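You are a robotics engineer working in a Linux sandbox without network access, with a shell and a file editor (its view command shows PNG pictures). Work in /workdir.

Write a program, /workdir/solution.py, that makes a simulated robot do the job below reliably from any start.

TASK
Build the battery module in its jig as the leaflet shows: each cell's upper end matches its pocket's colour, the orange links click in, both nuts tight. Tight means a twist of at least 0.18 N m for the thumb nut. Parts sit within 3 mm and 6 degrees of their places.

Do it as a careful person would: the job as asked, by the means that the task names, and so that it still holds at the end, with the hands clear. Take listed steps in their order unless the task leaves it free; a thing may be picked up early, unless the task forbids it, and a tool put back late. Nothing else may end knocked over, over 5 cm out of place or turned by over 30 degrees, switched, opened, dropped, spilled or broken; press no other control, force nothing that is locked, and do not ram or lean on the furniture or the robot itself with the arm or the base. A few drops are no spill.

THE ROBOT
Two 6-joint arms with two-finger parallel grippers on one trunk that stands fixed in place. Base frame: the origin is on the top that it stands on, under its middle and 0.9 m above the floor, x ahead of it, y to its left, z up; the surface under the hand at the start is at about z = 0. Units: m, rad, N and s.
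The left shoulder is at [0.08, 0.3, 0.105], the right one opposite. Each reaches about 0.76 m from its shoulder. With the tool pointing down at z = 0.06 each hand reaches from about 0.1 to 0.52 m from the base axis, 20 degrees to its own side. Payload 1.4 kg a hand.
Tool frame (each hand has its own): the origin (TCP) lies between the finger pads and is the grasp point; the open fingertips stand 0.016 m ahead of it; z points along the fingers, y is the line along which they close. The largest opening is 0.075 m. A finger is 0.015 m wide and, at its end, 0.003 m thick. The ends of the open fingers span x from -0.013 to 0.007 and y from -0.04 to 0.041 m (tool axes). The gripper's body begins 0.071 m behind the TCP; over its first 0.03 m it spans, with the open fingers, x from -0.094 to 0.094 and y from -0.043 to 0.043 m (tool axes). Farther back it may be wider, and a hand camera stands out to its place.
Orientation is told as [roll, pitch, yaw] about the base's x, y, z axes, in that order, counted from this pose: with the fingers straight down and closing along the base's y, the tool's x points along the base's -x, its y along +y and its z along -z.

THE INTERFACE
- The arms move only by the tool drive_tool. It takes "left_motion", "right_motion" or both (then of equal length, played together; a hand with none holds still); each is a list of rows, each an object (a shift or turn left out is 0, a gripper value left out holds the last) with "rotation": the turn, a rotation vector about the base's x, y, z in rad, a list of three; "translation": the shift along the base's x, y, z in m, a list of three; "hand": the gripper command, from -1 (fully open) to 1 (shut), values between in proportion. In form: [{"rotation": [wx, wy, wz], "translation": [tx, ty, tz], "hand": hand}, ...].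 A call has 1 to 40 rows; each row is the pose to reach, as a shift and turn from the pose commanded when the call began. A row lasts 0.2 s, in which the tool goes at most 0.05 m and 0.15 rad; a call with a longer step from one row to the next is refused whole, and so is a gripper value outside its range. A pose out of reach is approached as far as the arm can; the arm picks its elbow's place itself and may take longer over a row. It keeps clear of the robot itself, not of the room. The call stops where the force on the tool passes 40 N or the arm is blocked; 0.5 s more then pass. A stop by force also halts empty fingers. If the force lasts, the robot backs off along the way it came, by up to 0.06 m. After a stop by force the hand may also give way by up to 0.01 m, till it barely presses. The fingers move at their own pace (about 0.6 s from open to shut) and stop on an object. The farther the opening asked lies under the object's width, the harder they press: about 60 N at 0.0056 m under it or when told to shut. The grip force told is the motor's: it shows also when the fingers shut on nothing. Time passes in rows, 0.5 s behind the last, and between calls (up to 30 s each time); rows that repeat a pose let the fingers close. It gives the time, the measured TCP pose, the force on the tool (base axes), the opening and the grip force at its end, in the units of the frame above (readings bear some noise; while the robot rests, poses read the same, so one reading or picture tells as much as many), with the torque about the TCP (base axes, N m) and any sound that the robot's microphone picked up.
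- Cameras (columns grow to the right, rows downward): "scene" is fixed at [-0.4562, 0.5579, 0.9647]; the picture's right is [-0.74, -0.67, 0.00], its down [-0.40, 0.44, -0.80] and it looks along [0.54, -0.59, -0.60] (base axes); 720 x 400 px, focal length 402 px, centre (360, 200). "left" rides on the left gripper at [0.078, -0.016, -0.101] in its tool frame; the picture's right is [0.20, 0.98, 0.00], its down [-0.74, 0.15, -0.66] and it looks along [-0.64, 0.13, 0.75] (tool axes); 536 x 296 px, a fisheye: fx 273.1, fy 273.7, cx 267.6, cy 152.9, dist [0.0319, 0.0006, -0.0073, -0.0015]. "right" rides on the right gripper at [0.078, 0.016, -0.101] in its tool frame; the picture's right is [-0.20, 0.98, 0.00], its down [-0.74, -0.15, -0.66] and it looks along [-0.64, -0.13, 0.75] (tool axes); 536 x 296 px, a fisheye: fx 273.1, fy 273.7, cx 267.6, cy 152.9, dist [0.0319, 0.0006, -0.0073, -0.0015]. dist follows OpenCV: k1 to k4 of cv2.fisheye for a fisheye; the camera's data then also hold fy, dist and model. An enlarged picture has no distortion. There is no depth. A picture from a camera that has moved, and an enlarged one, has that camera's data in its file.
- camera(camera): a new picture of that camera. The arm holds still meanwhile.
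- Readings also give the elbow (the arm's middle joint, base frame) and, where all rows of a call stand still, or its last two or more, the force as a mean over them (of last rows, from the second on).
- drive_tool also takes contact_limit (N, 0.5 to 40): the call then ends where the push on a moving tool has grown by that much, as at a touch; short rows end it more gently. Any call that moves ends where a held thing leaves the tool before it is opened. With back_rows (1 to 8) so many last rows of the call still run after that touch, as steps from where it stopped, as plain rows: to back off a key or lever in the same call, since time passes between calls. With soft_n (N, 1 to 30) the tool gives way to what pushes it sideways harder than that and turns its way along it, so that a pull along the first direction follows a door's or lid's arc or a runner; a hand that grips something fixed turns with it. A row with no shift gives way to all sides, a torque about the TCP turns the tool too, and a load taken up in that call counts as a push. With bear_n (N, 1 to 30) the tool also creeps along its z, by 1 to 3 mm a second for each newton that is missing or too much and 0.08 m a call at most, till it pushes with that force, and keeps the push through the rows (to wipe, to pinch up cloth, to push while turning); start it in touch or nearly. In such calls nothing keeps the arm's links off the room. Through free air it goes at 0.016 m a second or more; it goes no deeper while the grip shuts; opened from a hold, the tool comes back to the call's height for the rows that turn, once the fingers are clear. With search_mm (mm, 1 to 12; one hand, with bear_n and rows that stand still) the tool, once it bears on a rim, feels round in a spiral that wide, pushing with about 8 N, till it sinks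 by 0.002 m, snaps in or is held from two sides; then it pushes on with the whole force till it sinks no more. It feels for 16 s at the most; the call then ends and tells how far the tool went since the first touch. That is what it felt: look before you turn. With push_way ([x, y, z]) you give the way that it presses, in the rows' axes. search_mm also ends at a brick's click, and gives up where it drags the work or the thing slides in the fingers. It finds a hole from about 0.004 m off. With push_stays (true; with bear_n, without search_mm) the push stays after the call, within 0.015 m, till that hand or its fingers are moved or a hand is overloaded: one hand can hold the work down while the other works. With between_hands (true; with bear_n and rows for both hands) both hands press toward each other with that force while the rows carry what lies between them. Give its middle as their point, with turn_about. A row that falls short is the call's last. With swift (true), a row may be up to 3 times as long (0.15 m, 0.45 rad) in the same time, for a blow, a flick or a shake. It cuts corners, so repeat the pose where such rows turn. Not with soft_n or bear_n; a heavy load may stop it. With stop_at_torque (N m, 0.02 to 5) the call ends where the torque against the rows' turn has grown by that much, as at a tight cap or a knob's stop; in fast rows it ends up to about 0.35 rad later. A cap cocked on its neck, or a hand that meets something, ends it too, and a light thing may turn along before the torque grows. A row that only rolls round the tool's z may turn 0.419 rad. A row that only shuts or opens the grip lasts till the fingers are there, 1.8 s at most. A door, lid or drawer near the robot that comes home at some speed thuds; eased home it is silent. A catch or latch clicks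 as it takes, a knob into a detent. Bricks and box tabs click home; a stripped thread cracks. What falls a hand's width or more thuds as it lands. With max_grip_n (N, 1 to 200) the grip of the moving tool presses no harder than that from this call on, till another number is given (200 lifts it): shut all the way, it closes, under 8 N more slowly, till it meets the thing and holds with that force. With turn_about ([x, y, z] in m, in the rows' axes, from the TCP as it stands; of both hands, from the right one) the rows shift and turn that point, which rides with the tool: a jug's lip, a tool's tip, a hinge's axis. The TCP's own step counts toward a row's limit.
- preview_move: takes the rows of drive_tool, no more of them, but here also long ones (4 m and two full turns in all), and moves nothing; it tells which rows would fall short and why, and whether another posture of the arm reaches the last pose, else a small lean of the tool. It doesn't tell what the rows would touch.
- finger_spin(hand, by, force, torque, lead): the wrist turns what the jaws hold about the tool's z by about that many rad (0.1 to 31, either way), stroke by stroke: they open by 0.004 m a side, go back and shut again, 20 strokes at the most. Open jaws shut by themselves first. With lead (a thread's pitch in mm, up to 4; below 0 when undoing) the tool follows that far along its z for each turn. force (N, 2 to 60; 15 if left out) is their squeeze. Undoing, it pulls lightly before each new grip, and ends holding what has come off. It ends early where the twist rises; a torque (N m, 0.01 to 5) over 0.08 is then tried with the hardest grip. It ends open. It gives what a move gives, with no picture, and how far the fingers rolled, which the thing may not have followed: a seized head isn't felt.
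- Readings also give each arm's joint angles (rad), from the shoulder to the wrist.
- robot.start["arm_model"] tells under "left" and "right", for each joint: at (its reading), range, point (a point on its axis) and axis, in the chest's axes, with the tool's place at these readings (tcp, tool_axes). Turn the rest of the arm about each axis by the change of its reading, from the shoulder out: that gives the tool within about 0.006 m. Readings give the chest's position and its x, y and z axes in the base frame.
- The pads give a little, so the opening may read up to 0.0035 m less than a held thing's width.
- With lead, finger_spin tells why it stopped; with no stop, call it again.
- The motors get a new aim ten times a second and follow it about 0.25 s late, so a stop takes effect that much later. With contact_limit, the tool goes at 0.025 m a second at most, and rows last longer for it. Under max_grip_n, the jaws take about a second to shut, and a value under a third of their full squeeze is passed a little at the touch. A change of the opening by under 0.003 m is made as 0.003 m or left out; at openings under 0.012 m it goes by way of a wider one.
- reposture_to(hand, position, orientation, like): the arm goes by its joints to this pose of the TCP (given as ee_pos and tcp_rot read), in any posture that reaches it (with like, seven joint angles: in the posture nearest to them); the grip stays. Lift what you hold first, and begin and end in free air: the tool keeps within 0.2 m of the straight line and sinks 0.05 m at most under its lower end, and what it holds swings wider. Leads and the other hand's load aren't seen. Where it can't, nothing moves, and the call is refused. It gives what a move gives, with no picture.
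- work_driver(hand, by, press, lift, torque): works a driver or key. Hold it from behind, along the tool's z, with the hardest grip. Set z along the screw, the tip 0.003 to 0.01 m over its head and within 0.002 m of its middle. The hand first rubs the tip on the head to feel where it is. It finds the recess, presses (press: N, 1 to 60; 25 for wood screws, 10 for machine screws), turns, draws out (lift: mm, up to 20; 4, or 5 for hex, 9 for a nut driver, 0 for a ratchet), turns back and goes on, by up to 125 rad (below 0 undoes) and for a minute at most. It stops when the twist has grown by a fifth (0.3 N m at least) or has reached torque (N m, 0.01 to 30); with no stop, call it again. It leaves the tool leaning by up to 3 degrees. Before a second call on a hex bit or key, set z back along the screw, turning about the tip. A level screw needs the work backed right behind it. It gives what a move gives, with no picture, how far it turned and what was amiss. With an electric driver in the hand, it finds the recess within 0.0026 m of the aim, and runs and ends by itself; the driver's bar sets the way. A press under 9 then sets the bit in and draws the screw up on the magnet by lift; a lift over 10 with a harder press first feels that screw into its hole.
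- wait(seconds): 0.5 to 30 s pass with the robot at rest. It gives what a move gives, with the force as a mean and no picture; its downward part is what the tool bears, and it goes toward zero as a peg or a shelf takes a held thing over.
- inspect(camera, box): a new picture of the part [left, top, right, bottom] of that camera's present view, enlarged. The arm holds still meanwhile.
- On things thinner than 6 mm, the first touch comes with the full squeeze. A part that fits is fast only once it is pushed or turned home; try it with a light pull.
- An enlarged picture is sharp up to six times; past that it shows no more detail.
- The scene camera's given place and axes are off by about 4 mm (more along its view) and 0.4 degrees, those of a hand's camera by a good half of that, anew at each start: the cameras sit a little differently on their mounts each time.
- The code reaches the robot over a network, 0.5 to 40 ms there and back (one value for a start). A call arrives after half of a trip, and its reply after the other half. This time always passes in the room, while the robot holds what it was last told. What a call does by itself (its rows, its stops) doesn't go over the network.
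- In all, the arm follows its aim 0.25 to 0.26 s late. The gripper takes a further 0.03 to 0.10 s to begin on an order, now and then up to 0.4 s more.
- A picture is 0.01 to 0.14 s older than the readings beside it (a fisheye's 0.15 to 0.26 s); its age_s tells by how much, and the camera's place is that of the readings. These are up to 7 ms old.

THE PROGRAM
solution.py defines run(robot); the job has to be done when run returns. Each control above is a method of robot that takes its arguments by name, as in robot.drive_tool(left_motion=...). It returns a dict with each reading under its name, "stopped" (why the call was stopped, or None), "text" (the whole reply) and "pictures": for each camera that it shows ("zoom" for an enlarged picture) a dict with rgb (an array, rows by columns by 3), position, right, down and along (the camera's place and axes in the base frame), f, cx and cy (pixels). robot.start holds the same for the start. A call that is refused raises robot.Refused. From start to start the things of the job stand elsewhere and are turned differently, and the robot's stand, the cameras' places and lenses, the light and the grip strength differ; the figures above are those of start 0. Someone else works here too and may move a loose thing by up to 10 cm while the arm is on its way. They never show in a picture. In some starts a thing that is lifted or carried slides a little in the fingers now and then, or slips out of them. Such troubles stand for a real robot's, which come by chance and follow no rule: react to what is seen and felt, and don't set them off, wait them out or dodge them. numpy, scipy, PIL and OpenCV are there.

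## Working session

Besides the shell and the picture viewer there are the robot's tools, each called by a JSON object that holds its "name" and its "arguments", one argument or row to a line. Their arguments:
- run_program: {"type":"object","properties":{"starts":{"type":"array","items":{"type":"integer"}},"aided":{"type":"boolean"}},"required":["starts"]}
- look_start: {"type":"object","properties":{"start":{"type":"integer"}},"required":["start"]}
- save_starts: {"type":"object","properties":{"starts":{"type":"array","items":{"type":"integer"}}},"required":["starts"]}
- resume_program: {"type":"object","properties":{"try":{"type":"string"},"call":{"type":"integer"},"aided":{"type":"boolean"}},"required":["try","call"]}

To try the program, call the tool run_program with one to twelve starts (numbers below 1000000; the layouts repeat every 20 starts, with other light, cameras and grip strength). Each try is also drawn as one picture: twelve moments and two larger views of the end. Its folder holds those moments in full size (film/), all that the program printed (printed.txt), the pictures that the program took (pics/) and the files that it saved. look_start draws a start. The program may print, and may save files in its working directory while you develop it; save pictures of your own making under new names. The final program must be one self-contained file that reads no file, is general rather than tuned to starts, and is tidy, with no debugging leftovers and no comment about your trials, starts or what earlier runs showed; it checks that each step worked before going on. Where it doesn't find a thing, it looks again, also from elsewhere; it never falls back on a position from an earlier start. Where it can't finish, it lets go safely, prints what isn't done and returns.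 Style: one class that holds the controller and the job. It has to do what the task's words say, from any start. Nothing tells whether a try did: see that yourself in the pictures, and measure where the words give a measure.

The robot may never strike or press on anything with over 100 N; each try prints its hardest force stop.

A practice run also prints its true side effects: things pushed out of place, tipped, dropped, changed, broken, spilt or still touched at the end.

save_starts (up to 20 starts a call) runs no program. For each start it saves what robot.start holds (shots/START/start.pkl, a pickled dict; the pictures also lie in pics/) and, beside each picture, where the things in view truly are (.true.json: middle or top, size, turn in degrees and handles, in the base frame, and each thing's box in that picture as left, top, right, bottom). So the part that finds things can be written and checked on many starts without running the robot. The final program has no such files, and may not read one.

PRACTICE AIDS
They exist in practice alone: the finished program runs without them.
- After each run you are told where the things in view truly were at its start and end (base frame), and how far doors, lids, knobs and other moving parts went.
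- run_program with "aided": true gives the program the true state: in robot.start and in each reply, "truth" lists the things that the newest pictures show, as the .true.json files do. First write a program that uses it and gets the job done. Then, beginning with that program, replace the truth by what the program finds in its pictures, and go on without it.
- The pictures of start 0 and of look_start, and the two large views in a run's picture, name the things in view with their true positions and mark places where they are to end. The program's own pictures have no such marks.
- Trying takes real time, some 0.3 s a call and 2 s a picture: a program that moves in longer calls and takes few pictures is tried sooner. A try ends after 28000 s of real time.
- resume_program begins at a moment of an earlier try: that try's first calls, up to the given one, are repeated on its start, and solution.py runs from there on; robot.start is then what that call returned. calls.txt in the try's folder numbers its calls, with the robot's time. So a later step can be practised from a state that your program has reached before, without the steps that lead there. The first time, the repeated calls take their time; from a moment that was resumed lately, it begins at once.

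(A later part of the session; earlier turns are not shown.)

```bash
cd /workdir; ls; ls src dev; cat /tmp/q7.py; cat dev/offj.py; cat dev/show.py
```

```text
__pycache__
dev
lay.py
mont.py
pics
runs
shots
solution.py
src
start0
dev:
T1.pkl
T2.pkl
a.py
cal.pkl
check.py
clean_038.py
clean_046.py
det.py
err1.pkl
err1.py
err2.py
err3.py
ev.sh
ev2.sh
falsepos.py
fing.py
fing2.py
fing3.py
fing4.pkl
fing4.py
fing4b.pkl
fing4b.py
fing5.py
fing6.py
fit1.py
fit2.py
geo.py
head.py
lg.sh
m1.py
m2.py
margins.py
off.py
offj.py
pics.py
seg.sh
shares.py
show.py
slides.py
src_024
src_026
src_033
src_036
src_037
src_042
src_046
steps.py
stray.py
sum.sh
t1.py
t2.py
t3.py
touch.py

src:
core.py
ctl.py
devtail.py
drop.py
h9.py
job.py
mk.sh
tail.py
x1.py
x10.py
x2.py
x3.py
x4.py
x5.py
x6.py
x7.py
x8.py
x9.py
exec(open('/workdir/dev/offj.py').read())
for n in (155,156,157,158,170,171):
    v=V('047_start214',n);T=pose([331,-33,MAT],-60*DEG);f=fit(v,LID.look,T,LYING,(14,9,5,3,2))
    G=guesses_on(v,LID,MAT)
    print(n,'direct',f.count,round(f.share,2),round(f.whole,2),P(f.pose),coloured(v,LID,f.pose),'guesses',[(P(g)[[0,1,5]].tolist(),round(fit(v,LID.look,g,LYING,(14,9,5,3,2)).share,2)) for g in G])
    print('   patches',[np.round(cv2.minAreaRect(p)[1]).tolist() for p in patches(v,BLUE,MAT+20) if cv2.contourArea(p)>3000])
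exec(open('/workdir/dev/off.py').read().replace("exec(open('/workdir/src/ctl.py').read())","exec(open('/workdir/src/ctl.py').read()+open('/workdir/src/job.py').read())"))
def restore(path,n):
    st=pickle.load(open('/workdir/runs/'+path,'rb'));K={k.name:k for k,_ in KIT}
    s=ModuleBuilder.__new__(ModuleBuilder)
    def dec(p): return None if p is None else SimpleNamespace(**dict(p,kind=K[p['kind']]))
    s.arms={h:SimpleNamespace(**{'rests':1,**a,'held':dec(a['held'])}) for h,a in st['arms'].items()};s.base=st['base'];s.loose=[dec(p) for p in st['loose']];s.fitted=[dec(p) for p in st['fitted']];vars(s).update(st['rest'])
    s.readings=V(path.split('/')[0],n).read
    return s
def P(T): return np.r_[T[:3,3],Rotation.from_matrix(T[:3,:3]).as_euler('xyz')/DEG].round(1)
exec(open('/workdir/dev/off.py').read())
a=sys.argv;ns=[n for x in a[4:] for n in(range(int(x.split('-')[0]),int(x.split('-')[-1])+1))]
show(a[1],ns,int(a[2]),float(a[3]))
```

```bash
cd /workdir/src; cat core.py
```

```text
"""Builds the battery module: cells, upper holder, links, protection board, lid and thumb nuts.

Lengths are in mm and angles in rad. Poses are 4 x 4 matrices. A part's frame lies in the middle of
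its underside. A hand's frame lies at its TCP, with z toward the wrist and x away from its camera.
"""

import colorsys
import contextlib
import itertools
from types import SimpleNamespace

import cv2
import numpy as np
from scipy.optimize import least_squares, lsq_linear
from scipy.signal import detrend
from scipy.spatial.transform import Rotation

HANDS = ("left", "right")
JOINTS = [0, 1, 3, 4, 5, 6]
STRAIGHTEST_ELBOW, WRIST_SAG = 0.85, 0.08
DEG = np.pi / 180

# A finger's cross-sections: height, front edge, and the inner and outer face beyond half the opening.
FINGER = np.array([[-15.5, 4.3, 0.0, 2.65], [-8.6, 10.8, 0.0, 4.0], [-0.6, 18.0, 0.1, 5.45],
                   [9.4, 27.2, 0.7, 7.1], [19.4, 36.3, 1.35, 10.7], [34.4, 49.9, 2.3, 17.1],
                   [49.4, 63.4, 3.15, 23.4], [70.0, 82.0, 3.15, 27.0]])
FINGER_BACK = -6.2
FINGER_TIP = 15.5
WIDEST = 75.0
GRIP_FORCE, RUNNING_GRIP, TIGHTENING_GRIP = 30, 25, 58
TIGHT = 0.25

MAT, RACK_TOP = 12.0, 27.0
TRAVEL = 168.0
LEVELS = (MAT, 0, 28, 45, 65, 86, 105)
WIDE_BOX = [100, 0, 436, 170]

# The module, in the frame of its base. Even pockets are red, odd ones blue.
POCKETS = np.array([[(i // 5 - 0.5) * 33, (i % 5 - 2) * 28] for i in range(10)])
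STUDS = np.array([[0.0, -82.0], [0.0, 82.0]])
CELL, CAP = 65.0, 8.8
POCKET_FLOOR, POCKET_RIM, POST_TOP, STUD_TOP = 5.0, 19.0, 62.0, 113.0
LINK_SEAT, HOLDER_TOP, LID_TOP, THREAD_TOP = 72.0, 74.0, 100.5, 106.0

# The room behind the jig that the hands keep out of, since the leaflet stands there.
LEAFLET = np.array([[168 + 0.27 * z, y, z] for z in range(0, 271, 18) for y in range(-320, 121, 20)])

# Rounds of stands for looking over one hand's side of the bench: x, y, and the inward yaw in quarter turns.
STANDS = [[(270, 330, 0), (360, 330, 1), (340, 130, 1)], [(260, 40, 0), (280, 200, 0), (330, 260, 0.5)],
          [(140, 20, 1), (170, 140, 1), (215, 150, 0), (210, 290, 1), (210, 430, 0.6), (300, 440, 0.5), (370, 230, 1),
           (340, 40, 0.7), (280, 250, 1)]]

# Offsets (x, y, yaw) that are tried in turn where a part does not go in at once.
SEARCH = [(0, 0, 0)] * 2 + [(x * reach, y * reach, yaw * reach * DEG) for reach in (1, 1.8) for x, y, yaw in (
    (0, 1, 0), (0, -1, 0), (1, 0, 0), (-1, 0, 0), (0, 0, 0.5), (0, 0, -0.5), (0.7, 0.7, 0), (-0.7, -0.7, 0),
    (0.7, -0.7, 0), (-0.7, 0.7, 0))]

# Weights of red, green and blue that make a colour stand out. Under ANY, every change of colour counts.
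BRIGHT = np.array([1, 1, 1]) / 3
RED = np.array([1, -0.5, -0.5])
BLUE = np.array([-0.7, -0.3, 1])
GREEN = np.array([-0.5, 1, -0.5])
ORANGE = np.array([1, 0, -1.0])
LIT_ORANGE = np.array([1, 0, -0.65])
YELLOW = np.array([0.5, 0.5, -1])
ANY = np.zeros(3)

# How far a fit may leave its guess: along the room's axes and about them.
FREE = (20, 20, 20, 6 * DEG, 6 * DEG, 6 * DEG)
LYING = (10, 10, 1.5, 0.3 * DEG, 0.3 * DEG, 6 * DEG)
FALLEN = (8, 8, 8, 5 * DEG, 5 * DEG, 5 * DEG)


def pose(xyz=(0, 0, 0), yaw=0.0, roll=0.0, pitch=0.0):
    result = np.eye(4)
    result[:3, :3] = Rotation.from_euler("xyz", [roll, pitch, yaw]).as_matrix()
    result[:len(xyz), 3] = xyz
    return result


def from_twist(twist):
    result = np.eye(4)
    result[:3, :3], result[:3, 3] = cv2.Rodrigues(np.array(twist[3:], float))[0], twist[:3]
    return result


def to_twist(frame):
    return np.r_[frame[:3, 3], Rotation.from_matrix(frame[:3, :3]).as_rotvec()]


def inverse(frame):
    return np.linalg.inv(frame)


def apply(frame, points):
    return np.asarray(points, float) @ frame[:3, :3].T + frame[:3, 3]


def gap(start, end):
    """Shift and turn, along the room's axes, that lead from one pose to another."""
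    return np.r_[end[:3, 3] - start[:3, 3], Rotation.from_matrix(end[:3, :3] @ start[:3, :3].T).as_rotvec()]


def shifted(frame, change):
    """The pose after a shift and turn along the room's axes."""
    result = from_twist(np.r_[change, np.zeros(6 - len(change))])
    result[:3, :3] = result[:3, :3] @ frame[:3, :3]
    result[:3, 3] += frame[:3, 3]
    return result


def raised(frame, height):
    return shifted(frame, [0, 0, height])


def at_height(frame, z):
    return raised(frame, z - frame[2, 3])


def yaw_of(frame):
    return np.arctan2(frame[1, 0], frame[0, 0])


def roll_of(frame):
    return np.arctan2(frame[2, 1], frame[2, 2])


def attitude(frame):
    """The roll in whole quarter turns at which a part at this pose would come to rest."""
    return round(roll_of(frame) / (np.pi / 2)) % 4 * np.pi / 2


def lean_of(frame):
    return np.arccos(np.clip(frame[2, 2], -1, 1))


def upright(frame):
    return pose(frame[:3, 3], yaw_of(frame))


def levelled(frame):
    """The pose set upright if it nearly is."""
    return upright(frame) if lean_of(frame) < 6 * DEG else frame


def between(start, end, stride, home_yaw):
    """Poses along the straight way from start to end, both included, that never face away from the home yaw."""
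    a, b = (np.r_[frame[:3, 3], Rotation.from_matrix((pose(yaw=-home_yaw) @ frame)[:3, :3]).as_euler("xyz")]
            for frame in (start, end))
    count = int(max(np.linalg.norm(b[:3] - a[:3]) / stride, np.linalg.norm(b[3:] - a[3:]) / 0.12)) + 2
    return [pose([x, y, z], yaw + home_yaw, roll, pitch) for x, y, z, roll, pitch, yaw in np.linspace(a, b, count)]


def distance(a, b):
    """Distance between two poses as seen from above."""
    return np.linalg.norm(a[:2, 3] - b[:2, 3])


# A part's look is a table of points on its edges. Each row holds the point, the edge's direction,
# the direction across it, and the colour weights under which the picture gets darker that way.

def line_edge(start, end, across, colour, count=8):
    start, end = np.array(start, float), np.array(end, float)
    along = (end - start) / np.linalg.norm(end - start)
    points = start + (np.arange(count)[:, None] + 0.5) / count * (end - start)
    return np.c_[points, np.tile(np.r_[along, across, colour], (count, 1))]


def round_edge(xy, z, radius, colour, count=16):
    angles = np.arange(count) * 2 * np.pi / count
    out = np.c_[np.cos(angles), np.sin(angles), np.zeros(count)]
    return np.c_[np.r_[xy, z] + radius * out, np.cross([0, 0, 1], out), out, np.tile(colour, (count, 1))]


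def oblong_edge(half_x, half_y, z, colour, counts=(16, 30)):
    return np.vstack([line_edge([-half_x, s * half_y, z], [half_x, s * half_y, z], [0, s, 0], colour, counts[0])
                      for s in (-1, 1)]
                     + [line_edge([s * half_x, -half_y, z], [s * half_x, half_y, z], [s, 0, 0], colour, counts[1])
                        for s in (-1, 1)])


def facing(edges, eye):
    """Which of these edge points have their outer side toward the eye."""
    return ((eye - edges[:, :3]) * edges[:, 6:9]).sum(1) > 0


def outline(top, bottom, eye):
    """The outline that the edges of a straight body's two ends give it, from any side."""
    rows = []
    for edges, up in ((top, 1), (bottom, -1)):
        edges = edges[facing(edges, eye) != (up * (eye[2] - edges[:, 2]) > 0)]
        edges[:, 8] = up
        rows.append(edges)
    return np.vstack(rows)


def rod_edge(xy, low, high, radius, eye, colour, count=8):
    """The two sides of an upright cylinder as seen from the eye."""
    sight = eye[:2] - xy
    turn = np.arccos(min(1, radius / np.linalg.norm(sight)))
    sides = []
    for angle in np.arctan2(sight[1], sight[0]) + np.array([-turn, turn]):
        out = np.array([np.cos(angle), np.sin(angle), 0])
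        sides.append(line_edge(np.r_[xy, low] + radius * out, np.r_[xy, high] + radius * out, out, colour, count))
    return np.vstack(sides)


def rod_points(xy, low, high, radius):
    return np.vstack([round_edge(xy, z, radius, BRIGHT, 12)[:, :3] for z in (low, high)])


def finger_look(eye):
    edges = []
    for side in (-1, 1):
        front = np.c_[FINGER[:, 1], side * (WIDEST / 2 + FINGER[:, 2]), FINGER[:, 0]]
        back = np.c_[np.full(len(FINGER), FINGER_BACK), side * (WIDEST / 2 + FINGER[:, 3]), FINGER[:, 0]]
        for i in range(6):
            edges += [line_edge(front[i], front[i + 1], [0, -side, 0], -BRIGHT, 5),
                      line_edge(back[i], back[i + 1], [0, side, 0], -BRIGHT, 5)]
        edges.append(line_edge(back[0] - [0, side * 1.4, 0], back[0] - [0, side * 0.5, 0], [0, 0, -1], -BRIGHT, 4))
    return np.vstack(edges)


def base_look(eye):
    edges = []
    for i, pocket in enumerate(POCKETS):
        colour = (RED, BLUE)[i % 2]
        edges += [round_edge(pocket, POCKET_RIM, 13.2, colour), round_edge(pocket, POCKET_RIM, 11.1, -colour)]
    edges += [rod_edge(stud, 28, 58, 9, eye, -BRIGHT) for stud in STUDS]
    return np.vstack(edges)


def cell_look(upper, lower=None):
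    """A cell's upper cap or, if the other cap's colour is given too, the whole cell."""
    def look(eye):
        edges = [] if lower is None else [rod_edge([0, 0], 10, CELL - 10, 9, eye, ANY)]
        for colour, end, up in [(upper, CELL, 1)] + [(lower, 0, -1)] * (lower is not None):
            rim, collar = (round_edge([0, 0], end - up * depth, 8.9, colour, 32) for depth in (0.5, CAP))
            end_shows = up * (eye[2] - end) > 0
            rim, collar = rim[facing(rim, eye) != end_shows], collar[facing(collar, eye)]
            rim[:, 8], collar[:, 6:9] = up, [0, 0, -up]
            edges += [rim, collar]
            if up * (eye[2] - end) > 0.3 * np.linalg.norm(eye):
                edges.append(round_edge([0, 0], end, 3.9 if colour is RED else 4.6, -colour))
        return np.vstack(edges)
    return look


def holder_look(eye):
    return np.vstack([oblong_edge(30, 95, 12, BRIGHT)] + [round_edge(xy, 12, 9.8, -BRIGHT) for xy in POCKETS]
                     + [round_edge(xy, 12, 3.4, -BRIGHT, 12) for xy in STUDS])


def link_look(eye):
    """The metal strip on top may shine or look dark, and the body may show against another link in the shade."""
    body = outline(*(oblong_edge(25.9, 9.3, z, LIT_ORANGE, (20, 10)) for z in (11.8, 3.9)), eye)
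    if eye[2] > 0.3 * np.linalg.norm(eye):
        return np.vstack([oblong_edge(18, 3, 13, ANY, (8, 2)), body])
    contacts = np.vstack([round_edge([x, 0], 0, 7.6, ANY) for x in (-16.5, 16.5)])
    return np.vstack([contacts[facing(contacts, eye) | (eye[2] < 0)], body])


def board_look(eye):
    return np.vstack([oblong_edge(22, 88, 13, GREEN)] + [round_edge(xy, 13, 3.4, -GREEN) for xy in STUDS])


def lid_look(eye):
    return np.vstack([outline(oblong_edge(30, 95, 26.5, BLUE), oblong_edge(30, 95, 0, BLUE), eye),
                      oblong_edge(17.2, 42, 26.5, BRIGHT, (8, 14))] + [round_edge(xy, 26.5, 3.4, -BRIGHT) for xy in STUDS])


def nut_look(eye):
    above = eye[2] / np.linalg.norm(eye)
    top, bottom = (round_edge([0, 0], z, 12.6, YELLOW, 36) for z in (13, 4.2))
    edges = [top if above > 0.9 else outline(top, bottom, eye)]
    if abs(above) > 0.3:
        edges.append(round_edge([0, 0], 13 * (above > 0), 3.25, ANY, 32 if above > 0 else 16))
    if abs(above) < 0.6:
        edges.append(rod_edge([0, 0], 4.2, 13, 12.6, eye, YELLOW, 4))
    if above < 0.3:
        collar = round_edge([0, 0], 0, 6, ANY, 24)
        edges.append(collar[facing(collar, eye) | (above < 0)])
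    return np.vstack(edges)


def kind(name, look, colour, hues, size, face, span, grip, sure=0.68, whole_look=None):
    """A kind of part.

    Its coloured face lies at height face. It is span wide where the TCP takes it, at height grip.
    A picture shows it if more than the share sure of its edge points agree.
    """
    return SimpleNamespace(name=name, look=look, whole_look=whole_look or look, colour=colour, hues=hues, sure=sure,
                           size=np.array(size), round=size[0] == size[1], face=face, span=span, opening=span + 14, grip=grip)


RED_CELL = kind("red cell", cell_look(RED), RED, (-25, 14), (18, 18, CELL), 63, 18, 61, whole_look=cell_look(RED, BLUE))
BLUE_CELL = kind("blue cell", cell_look(BLUE), BLUE, (190, 245), (18, 18, CELL), 63, 18, 61, whole_look=cell_look(BLUE, RED))
HOLDER = kind("upper holder", holder_look, BRIGHT, None, (60, 190, 12), 12, 60, 18)
LINK = kind("link", link_look, ORANGE, (11, 40), (52, 19, 13), 9, 52, 20.5, sure=0.6)
BOARD = kind("protection board", board_look, GREEN, (100, 180), (44, 176, 22), 13, 34, 30.5, sure=0.6)
LID = kind("lid", lid_look, BLUE, (190, 245), (60, 190, 26.5), 20, 60, 20)
NUT = kind("thumb nut", nut_look, YELLOW, (31, 68), (26, 26, 13), 10, 25, 19)
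SLEEVE = kind("cell sleeve", None, BRIGHT, None, (15, 15, CELL - 2 * CAP), 30, 18, 0)
KIT = [(RED_CELL, 5), (BLUE_CELL, 5), (HOLDER, 1), (LINK, 5), (BOARD, 1), (LID, 1), (NUT, 2)]
KINDS = [kind for kind, _ in KIT]
CELLS, PLATES = [RED_CELL, BLUE_CELL], [HOLDER, BOARD, LID]


def rim_of(kind, placed):
    """Points round a part's top and bottom."""
    half_x, half_y, height = kind.size * [0.5, 0.5, 1]
    return apply(placed, np.vstack([(round_edge([0, 0], z, half_x, BRIGHT) if kind.round else
                                     oblong_edge(half_x, half_y, z, BRIGHT))[:, :3] for z in (height, 0)]))


def slab(half_x, half_y, z):
    """Points all over a level oblong."""
    sides = [np.linspace(-half, half, int(half / 2) + 2) for half in (half_x, half_y)]
    return np.stack(np.meshgrid(*sides, z), axis=-1).reshape(-1, 3)


def body_of(kind, placed):
    """Points on all of a part that a hand may meet."""
    _, half_y, height = kind.size * [0.5, 0.5, 1]
    if kind.round:
        return apply(placed, np.vstack([round_edge([0, 0], z, half_y, BRIGHT)[:, :3] for z in np.linspace(0, height, 7)]))
    return apply(placed, np.vstack([slab(kind.span / 2, half_y, height), oblong_edge(*kind.size[:2] / 2, kind.face, BRIGHT)[:, :3],
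                                    oblong_edge(*kind.size[:2] / 2, 0, BRIGHT)[:, :3]]))


def middle_of(kind, placed):
    return apply(placed, [0, 0, kind.size[2] / 2])


def apart(kind, a, b):
    """How far the middles of parts at these two poses are apart."""
    return np.linalg.norm(middle_of(kind, a) - middle_of(kind, b))


def underside(kind, placed):
    return rim_of(kind, placed)[:, 2].min()


def resting(kind, roll):
    """The pose of a part that rests over the origin, rolled over by this angle."""
    rolled = pose(roll=roll) @ pose([0, 0, -kind.size[2] / 2])
    return raised(rolled, -underside(kind, rolled))


def laid(kind, placed):
    """The pose in which a part that is about at this one would rest on the mat."""
    return pose([*middle_of(kind, placed)[:2], MAT], yaw_of(placed)) @ resting(kind, attitude(placed))


def on_mat(kind, placed):
    """Whether a part at this pose, upright or not, seems to rest on the mat."""
    miss = gap(placed, laid(kind, placed))
    return abs(underside(kind, placed) - MAT) < 7 and np.linalg.norm(miss[3:]) < (10 if kind is NUT else 6) * DEG


def pinch_point(kind):
    """The point of a part, a little under its top, about which the fingers may take it from any side."""
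< truncated lines 363-408 >
... z - 130], axis=0).min()


def look_of(kind, placed):
    """Of a cell that stands only the upper cap is sure to show."""
    return kind.look if lean_of(placed) < 25 * DEG else kind.whole_look


def project(view, points):
    seen = apply(view.inward, points)
    return seen[..., :2] / np.maximum(seen[..., 2:], 1) * view.focal + view.centre


def on_level(view, pixels, z):
    """Where the rays through these pixels meet the level plane at height z."""
    pixels = np.asarray(pixels, float)
    rays = np.c_[(pixels - view.centre) / view.focal, np.ones(len(pixels))] @ view.camera[:3, :3].T
    eye = view.camera[:3, 3]
    return (eye + rays * ((z - eye[2]) / np.minimum(rays[:, 2:], -1e-3)))[:, :2]


def without(view, *bodies):
    """The view with the outline of each body (a cloud of points) counted as hidden."""
    hidden = view.hidden.copy()
    for points in bodies:
        hull = cv2.convexHull(np.clip(project(view, points), -9000, 9000).astype(np.int32))
        cv2.fillConvexPoly(hidden, hull, 1)
        cv2.polylines(hidden, [hull], True, 1, 5)
    return SimpleNamespace(**{**vars(view), "hidden": hidden})


def in_sight(view, pixels):
    size = np.array(view.hidden.shape[::-1])
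    column, row = np.clip(np.round(pixels), 0, size - 1).astype(int).T
    return (pixels > 2).all(1) & (pixels < size - 3).all(1) & (view.hidden[row, column] == 0)


def match_edges(view, edges, placed, window):
    """For each edge point in sight: the point, the picture's edge nearby, its normal, and if there is one."""
    edges = edges[in_sight(view, project(view, apply(placed, edges[:, :3])))]
    if len(edges) == 0:
        return edges[:, :3], np.zeros((0, 2)), np.zeros((0, 2)), np.zeros(0, bool)
    at, along, across = (project(view, apply(placed, edges[:, :3] + 0.1 * step))
                         for step in (0, edges[:, 3:6], edges[:, 6:9]))
    normal = (along - at)[:, ::-1] * [1, -1]
    normal *= (np.sign((normal * (across - at)).sum(1)) / (np.linalg.norm(normal, axis=1) + 1e-9))[:, None]
    steps = np.arange(-window - 1, window + 1.01, 0.5)
    grid = (at[:, None] + steps[:, None] * normal[:, None]).astype(np.float32)
    colours = cv2.remap(view.rgb, grid[..., 0], grid[..., 1], cv2.INTER_LINEAR, borderMode=cv2.BORDER_REPLICATE)
    change, weights = colours[:, :-2] - colours[:, 2:], edges[:, None, 9:]
    drop = np.where(weights.any(2), (change * weights).sum(2), np.linalg.norm(change, axis=2))
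    crests = (drop[:, 1:-1] >= drop[:, :-2]) & (drop[:, 1:-1] >= drop[:, 2:])
    best = np.argmax(crests * drop[:, 1:-1] * (1 - 0.3 * (steps[2:-2] / window) ** 2), axis=1) + 1
    before, peak, after = (drop[np.arange(len(best)), best + i] for i in (-1, 0, 1))
    offset = steps[best + 1] + np.clip((before - after) / np.minimum(before - 2 * peak + after, -1e-6) / 4, -0.5, 0.5)
    distinct = peak > np.clip(colours.mean((1, 2)) / 25, 1.5, 4)
    return edges[:, :3], at + offset[:, None] * normal, normal, distinct & (peak >= before) & (peak >= after)


def fit(view, look, guess, freedom, windows=(10, 6, 3, 2)):
    """Lays a look on the picture. Gives its pose, how many points agree, and their share of those in sight and of all."""
    axes = np.kron(np.eye(2), guess[:3, :3])
    placed, prior = guess, axes.T @ np.diag(1 / np.square(freedom)) @ axes
    for window in windows:
        edges = look(apply(inverse(placed), view.camera[:3, 3]))
        points, found, normal, good = match_edges(view, edges, placed, window)
        if good.sum() < 6:
            return SimpleNamespace(pose=guess, count=0, share=0.0, whole=0.0)
        points, found, normal = points[good], found[good], normal[good]
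        for _ in range(4):
            relative = view.inward @ placed
            seen = apply(relative, points)
            miss = ((project(view, apply(placed, points)) - found) * normal).sum(1)
            slope = np.c_[normal, -(normal * seen[:, :2]).sum(1) / seen[:, 2]] * view.focal / seen[:, 2:]
            slope = slope @ relative[:3, :3]
            jacobian = np.c_[slope, np.cross(points, slope)]
            weighted = jacobian.T / (1 + (6 * miss / window) ** 2)
            pull = weighted @ miss + prior @ to_twist(inverse(guess) @ placed)
            placed = placed @ from_twist(-np.linalg.solve(weighted @ jacobian + prior, pull))
    count = int((np.abs(miss) < 1.2).sum())
    return SimpleNamespace(pose=placed, count=count, share=count / len(good), whole=count / len(edges))


def blobs(view, colour):
    """Outlines of the patches of a colour, at several thresholds."""
    total = view.rgb.sum(2)
    if colour is BRIGHT:
        strength, thresholds = total / np.median(total[view.hidden == 0]), (1.9, 1.65, 1.45, 1.3, 1.15)
    else:
        strength, thresholds = view.rgb @ colour.astype(np.float32) / (total + 30), (0.26, 0.19, 0.14, 0.1, 0.065, 0.04)
    for threshold in thresholds:
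        mask = ((strength > threshold) & (view.hidden == 0)).astype(np.uint8)
        for contour in cv2.findContours(mask, cv2.RETR_LIST, cv2.CHAIN_APPROX_NONE)[0]:
            if cv2.contourArea(contour, oriented=True) < -40:
                yield contour[:, 0]


def patches(view, colour, z):
    """The patches of a colour, laid on the level plane at height z."""
    return [on_level(view, blob, z).astype(np.float32) for blob in blobs(view, colour)]


def round_patches(view, colour, z, smallest, largest):
    """The middles of the round patches of a colour whose radius lies in this range."""
    middles = []
    for patch in patches(view, colour, z):
        middle, radius = cv2.minEnclosingCircle(patch)
        if (smallest < radius < largest and cv2.contourArea(cv2.convexHull(patch)) > 0.65 * np.pi * radius ** 2
                and all(np.hypot(*np.subtract(middle, other)) > radius for other in middles)):
            middles.append(middle)
    return middles


def find_base(view, near=None):
    """The module base, told by the chequer of its pocket rims, or None. Near a known pose seven rims will do."""
    red, blue = (round_patches(view, colour, MAT + POCKET_RIM, 10.5, 17) for colour in (RED, BLUE))
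    rims, pattern = np.array([complex(*middle) for middle in red + blue]), POCKETS @ [1, 1j]
    wrong_colour = 99 * (np.arange(10)[:, None] % 2 != (np.arange(len(rims)) >= len(red)))
    best = []
    for a, b in np.argwhere(np.abs(np.abs(rims[:, None] - rims) - 28) < 4.5):
        for pocket in (0, 1, 2, 3, 5, 6, 7, 8):
            turn = (rims[b] - rims[a]) / 28j
            middle = rims[a] - pattern[pocket] * turn
            placed = pose([middle.real, middle.imag, MAT], np.angle(turn))
            miss = np.abs((middle + pattern * turn)[:, None] - rims) + wrong_colour
            pairs = [(i, j) for i, j in enumerate(miss.argmin(1)) if miss[i, j] < 7]
            if len(pairs) > len(best) and (near is None or distance(near, placed) < 40 and abs(gap(near, placed)[5]) < 0.5):
                best, guess = pairs, placed
    if len(best) < (9 if near is None else 7):
        return None
    pockets, seen = np.array(best).T
    points = np.c_[POCKETS[pockets], np.full(len(best), POCKET_RIM)]
    pixels = project(view, np.c_[rims[seen].real, rims[seen].imag, np.full(len(best), MAT + POCKET_RIM)])
    twist = least_squares(lambda x: np.r_[(project(view, apply(guess @ from_twist(x), points)) - pixels).ravel(),
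                                          x / FREE], np.zeros(6), x_scale=FREE).x
    found = fit(view, base_look, guess @ from_twist(twist), FREE, (8, 5, 3, 2))
    return found.pose if found.share > 0.55 else None


def guesses_on(view, kind, level, roll=0.0):
    """Poses in which a part that rests on this level, rolled over so far, would make a patch of the picture."""
    rest, guesses = resting(kind, roll), []
    size = np.ptp(rim_of(kind, rest), axis=0)
    face = level + kind.face * size[2] / kind.size[2]
    if abs(size[0] - size[1]) < 1:
        return [pose([*xy, level]) @ rest
                for xy in round_patches(view, kind.colour, face, 0.425 * size[0], 0.6 * size[0] + 3)]
    wanted = np.sort(size[:2])
    for patch in patches(view, kind.colour, face):
        middle, sides, angle = cv2.minAreaRect(patch)
        guess = pose([*middle, level], (angle + 90 * ((sides[0] > sides[1]) != (size[0] > size[1]))) * DEG) @ rest
        if ((np.sort(sides) > 0.9 * wanted - 2).all() and (np.sort(sides) < 1.08 * wanted + 1.2 * size[2]).all()
                and all(distance(guess, other) > 4 for other in guesses)):
            guesses.append(guess)
    return guesses


def places_by_size(view, colour, radius):
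    """Where the patches of a colour would be if they were round things of this radius."""
    places = []
    for blob in blobs(view, colour):
        rays = np.c_[(blob - view.centre) / view.focal, np.ones(len(blob))]
        rays /= np.linalg.norm(rays, axis=1, keepdims=True)
        middle = (rays.min(0) + rays.max(0)) / 2
        place = apply(view.camera, middle * radius / np.linalg.norm(rays - middle, axis=1).max())
        if (-40 < place[2] < 130 and distance(pose(place), view.camera) < 250
                and all(np.linalg.norm(place - other) > 6 for other in places)):
            places.append(place)
    return places


def fallen_cells(view, kind):
    """Poses in which a lying or leaning cell would make a pale patch of the picture, or a red and a blue one."""
    eye = view.camera[:3, 3]
    guesses = [guess @ pose([0, 0, -CAP]) for level in LEVELS[:5] for roll in (-np.pi / 2, np.pi / 2)
               for guess in guesses_on(view, SLEEVE, level, roll)]
    caps = [places_by_size(view, colour, 9.8) for colour in (kind.colour, BLUE if kind is RED_CELL else RED)]
    for pair in itertools.product(*caps):
        sight = (pair - eye) / (eye - pair)[:, 2:]
        flat = eye + sight * (CELL - CAP) / max(np.linalg.norm(sight[0] - sight[1]), 1e-3)
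        for upper, lower in (pair, flat):
            x, y, z = upper - lower
            if abs(np.linalg.norm([x, y, z]) - (CELL - CAP)) < 14 and np.abs((upper - pair[0], lower - pair[1])).max() < 45:
                guesses.append(pose((upper + lower) / 2, np.arctan2(x, -y), np.arctan2(np.hypot(x, y), z)) @ pose([0, 0, -CELL / 2]))
    sleeves = [colours_at(view, apply(guess, np.outer(np.linspace(15, 50, 8), [0, 0, 1]))) for guess in guesses]
    pale = 0.9 * np.median(view.rgb[view.hidden == 0].min(1))
    return [guess for guess, colours in zip(guesses, sleeves) if (colours.min(1) > pale).sum() > 4]


def find_parts(view, kind, anywhere=False):
    """The poses of the parts of a kind that stand on the mat or, if so asked, lie anywhere and anyhow."""
    trials = [(guess, LYING, 0) for guess in guesses_on(view, kind, MAT)]
    if anywhere and kind in CELLS:
        trials += [(guess, LYING, 0.87) for level in (0, MAT + POCKET_FLOOR, 29) for guess in guesses_on(view, kind, level)]
        trials += [(guess, FALLEN, 0.78) for guess in fallen_cells(view, kind)]
    elif anywhere and kind is NUT:
        turns = [(0, 0), (0, np.pi)] + list(itertools.product(np.arange(8) * np.pi / 4, (np.pi / 2, 2.3)))
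        trials += [(pose(place, yaw, roll) @ pose([0, 0, -8]), FALLEN, 0.72)
                   for place in places_by_size(view, YELLOW, 13.3) for yaw, roll in turns]
    elif anywhere:
        rolls = np.array([0, 1, 2, 3] if kind is LINK else [0]) * np.pi / 2
        trials += [(guess, FALLEN, 0.8 if roll else 0.66)
                   for roll in rolls for level in LEVELS for guess in guesses_on(view, kind, level, roll)]
    ranked, found = [], []
    for guess, freedom, least in trials:
        result = fit(view, look_of(kind, guess), guess, freedom, (14, 9, 5, 3, 2))
        if (result.share > kind.sure and result.whole > least and result.count > 24 and coloured(view, kind, result.pose)
                and (abs(result.pose[2, 3] - guess[2, 3]) < 7 or freedom is FALLEN and underside(kind, result.pose) > -8)):
            if not (anywhere and kind is NUT) or hole_agrees(view, result.pose):
                ranked.append((result.share - 0.1 * (least > 0), result.pose))
    for _, placed in sorted(ranked, key=lambda option: -option[0]):
        if not any(coincide(view, kind, placed, other) for other in found):
            found.append(placed)
    return [oriented(view, kind, placed) for placed in found]


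def coincide(view, kind, a, b):
    """Whether parts at these two poses would show their colour at the same spot of the picture."""
    seen = apply(view.inward, [apply(placed, pinch_point(kind)) for placed in (a, b)])
    return np.linalg.norm(seen[0] - seen[1] * seen[0, 2] / seen[1, 2]) < 10


def colours_at(view, points):
    """The colours at those of these points that are in sight."""
    pixels = project(view, points)
    column, row = np.round(pixels[in_sight(view, pixels)]).astype(int).T
    return view.rgb[row, column]


def coloured(view, kind, placed):
    """Whether a part at this pose shows its colour, near the edge of its face."""
    half_x, half_y = kind.size[:2] / 2 - 2.2
    top = max(kind.face, kind.size[2] * (kind is not BOARD))
    points = round_edge([0, 0], top, half_x, RED) if kind.round else oblong_edge(half_x, half_y, top, RED)
    colours = colours_at(view, apply(placed, points[:, :3]))
    if len(colours) < 6:
        return False
    hue, saturation, _ = colorsys.rgb_to_hsv(*np.median(colours, axis=0))
    if kind.hues is None:
        return saturation < 0.28
    return saturation > 0.22 and kind.hues[0] < (360 * hue + 60) % 360 - 60 < kind.hues[1]


def hole_agrees(view, placed):
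    """Whether the hole of a nut at this pose either shows dark or faces away from the camera."""
    eye = apply(inverse(placed), view.camera[:3, 3])
    hole, ring = (colours_at(view, apply(placed, round_edge([0, 0], 13 * (eye[2] > 0), radius, RED)[:, :3]))[:, 0]
                  for radius in (1.5, 4.7))
    return abs(eye[2]) < 0.3 * np.linalg.norm(eye) or min(len(hole), len(ring)) > 8 and hole.mean() < 0.75 * ring.mean()


def shows_collar(view, placed):
    """Whether the upper face of a nut that lies flat has a collar round its hole, rather than being smooth."""
    rings = [round_edge([0, 0], 13 * (placed[2, 2] > 0), radius, RED, 240)[:, :3] for radius in np.linspace(4.5, 9, 10)]
    pixels = project(view, apply(placed, rings)).astype(np.float32)
    sectors = cv2.remap(view.rgb, pixels, None, cv2.INTER_LINEAR)[..., :2].reshape(len(rings), 12, -1).mean(2)
    return np.median(detrend(sectors, axis=0).std(0) / (sectors.mean(0) + 20)) > 0.018


def oriented(view, kind, placed):
    """Of a part's two like poses the one with its x ahead, or with a positive roll, or with the connector toward -y."""
    flip = roll_of(placed) < 0 if attitude(placed) else np.cos(yaw_of(placed)) < 0
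    if kind is BOARD:
        ends = [(colours_at(view, apply(placed, round_edge([0, y], 19, 4, RED)[:, :3])) @ ORANGE).sum() for y in (-62, 62)]
        flip = ends[1] > ends[0]
    return placed @ pose(yaw=np.pi * flip)
```

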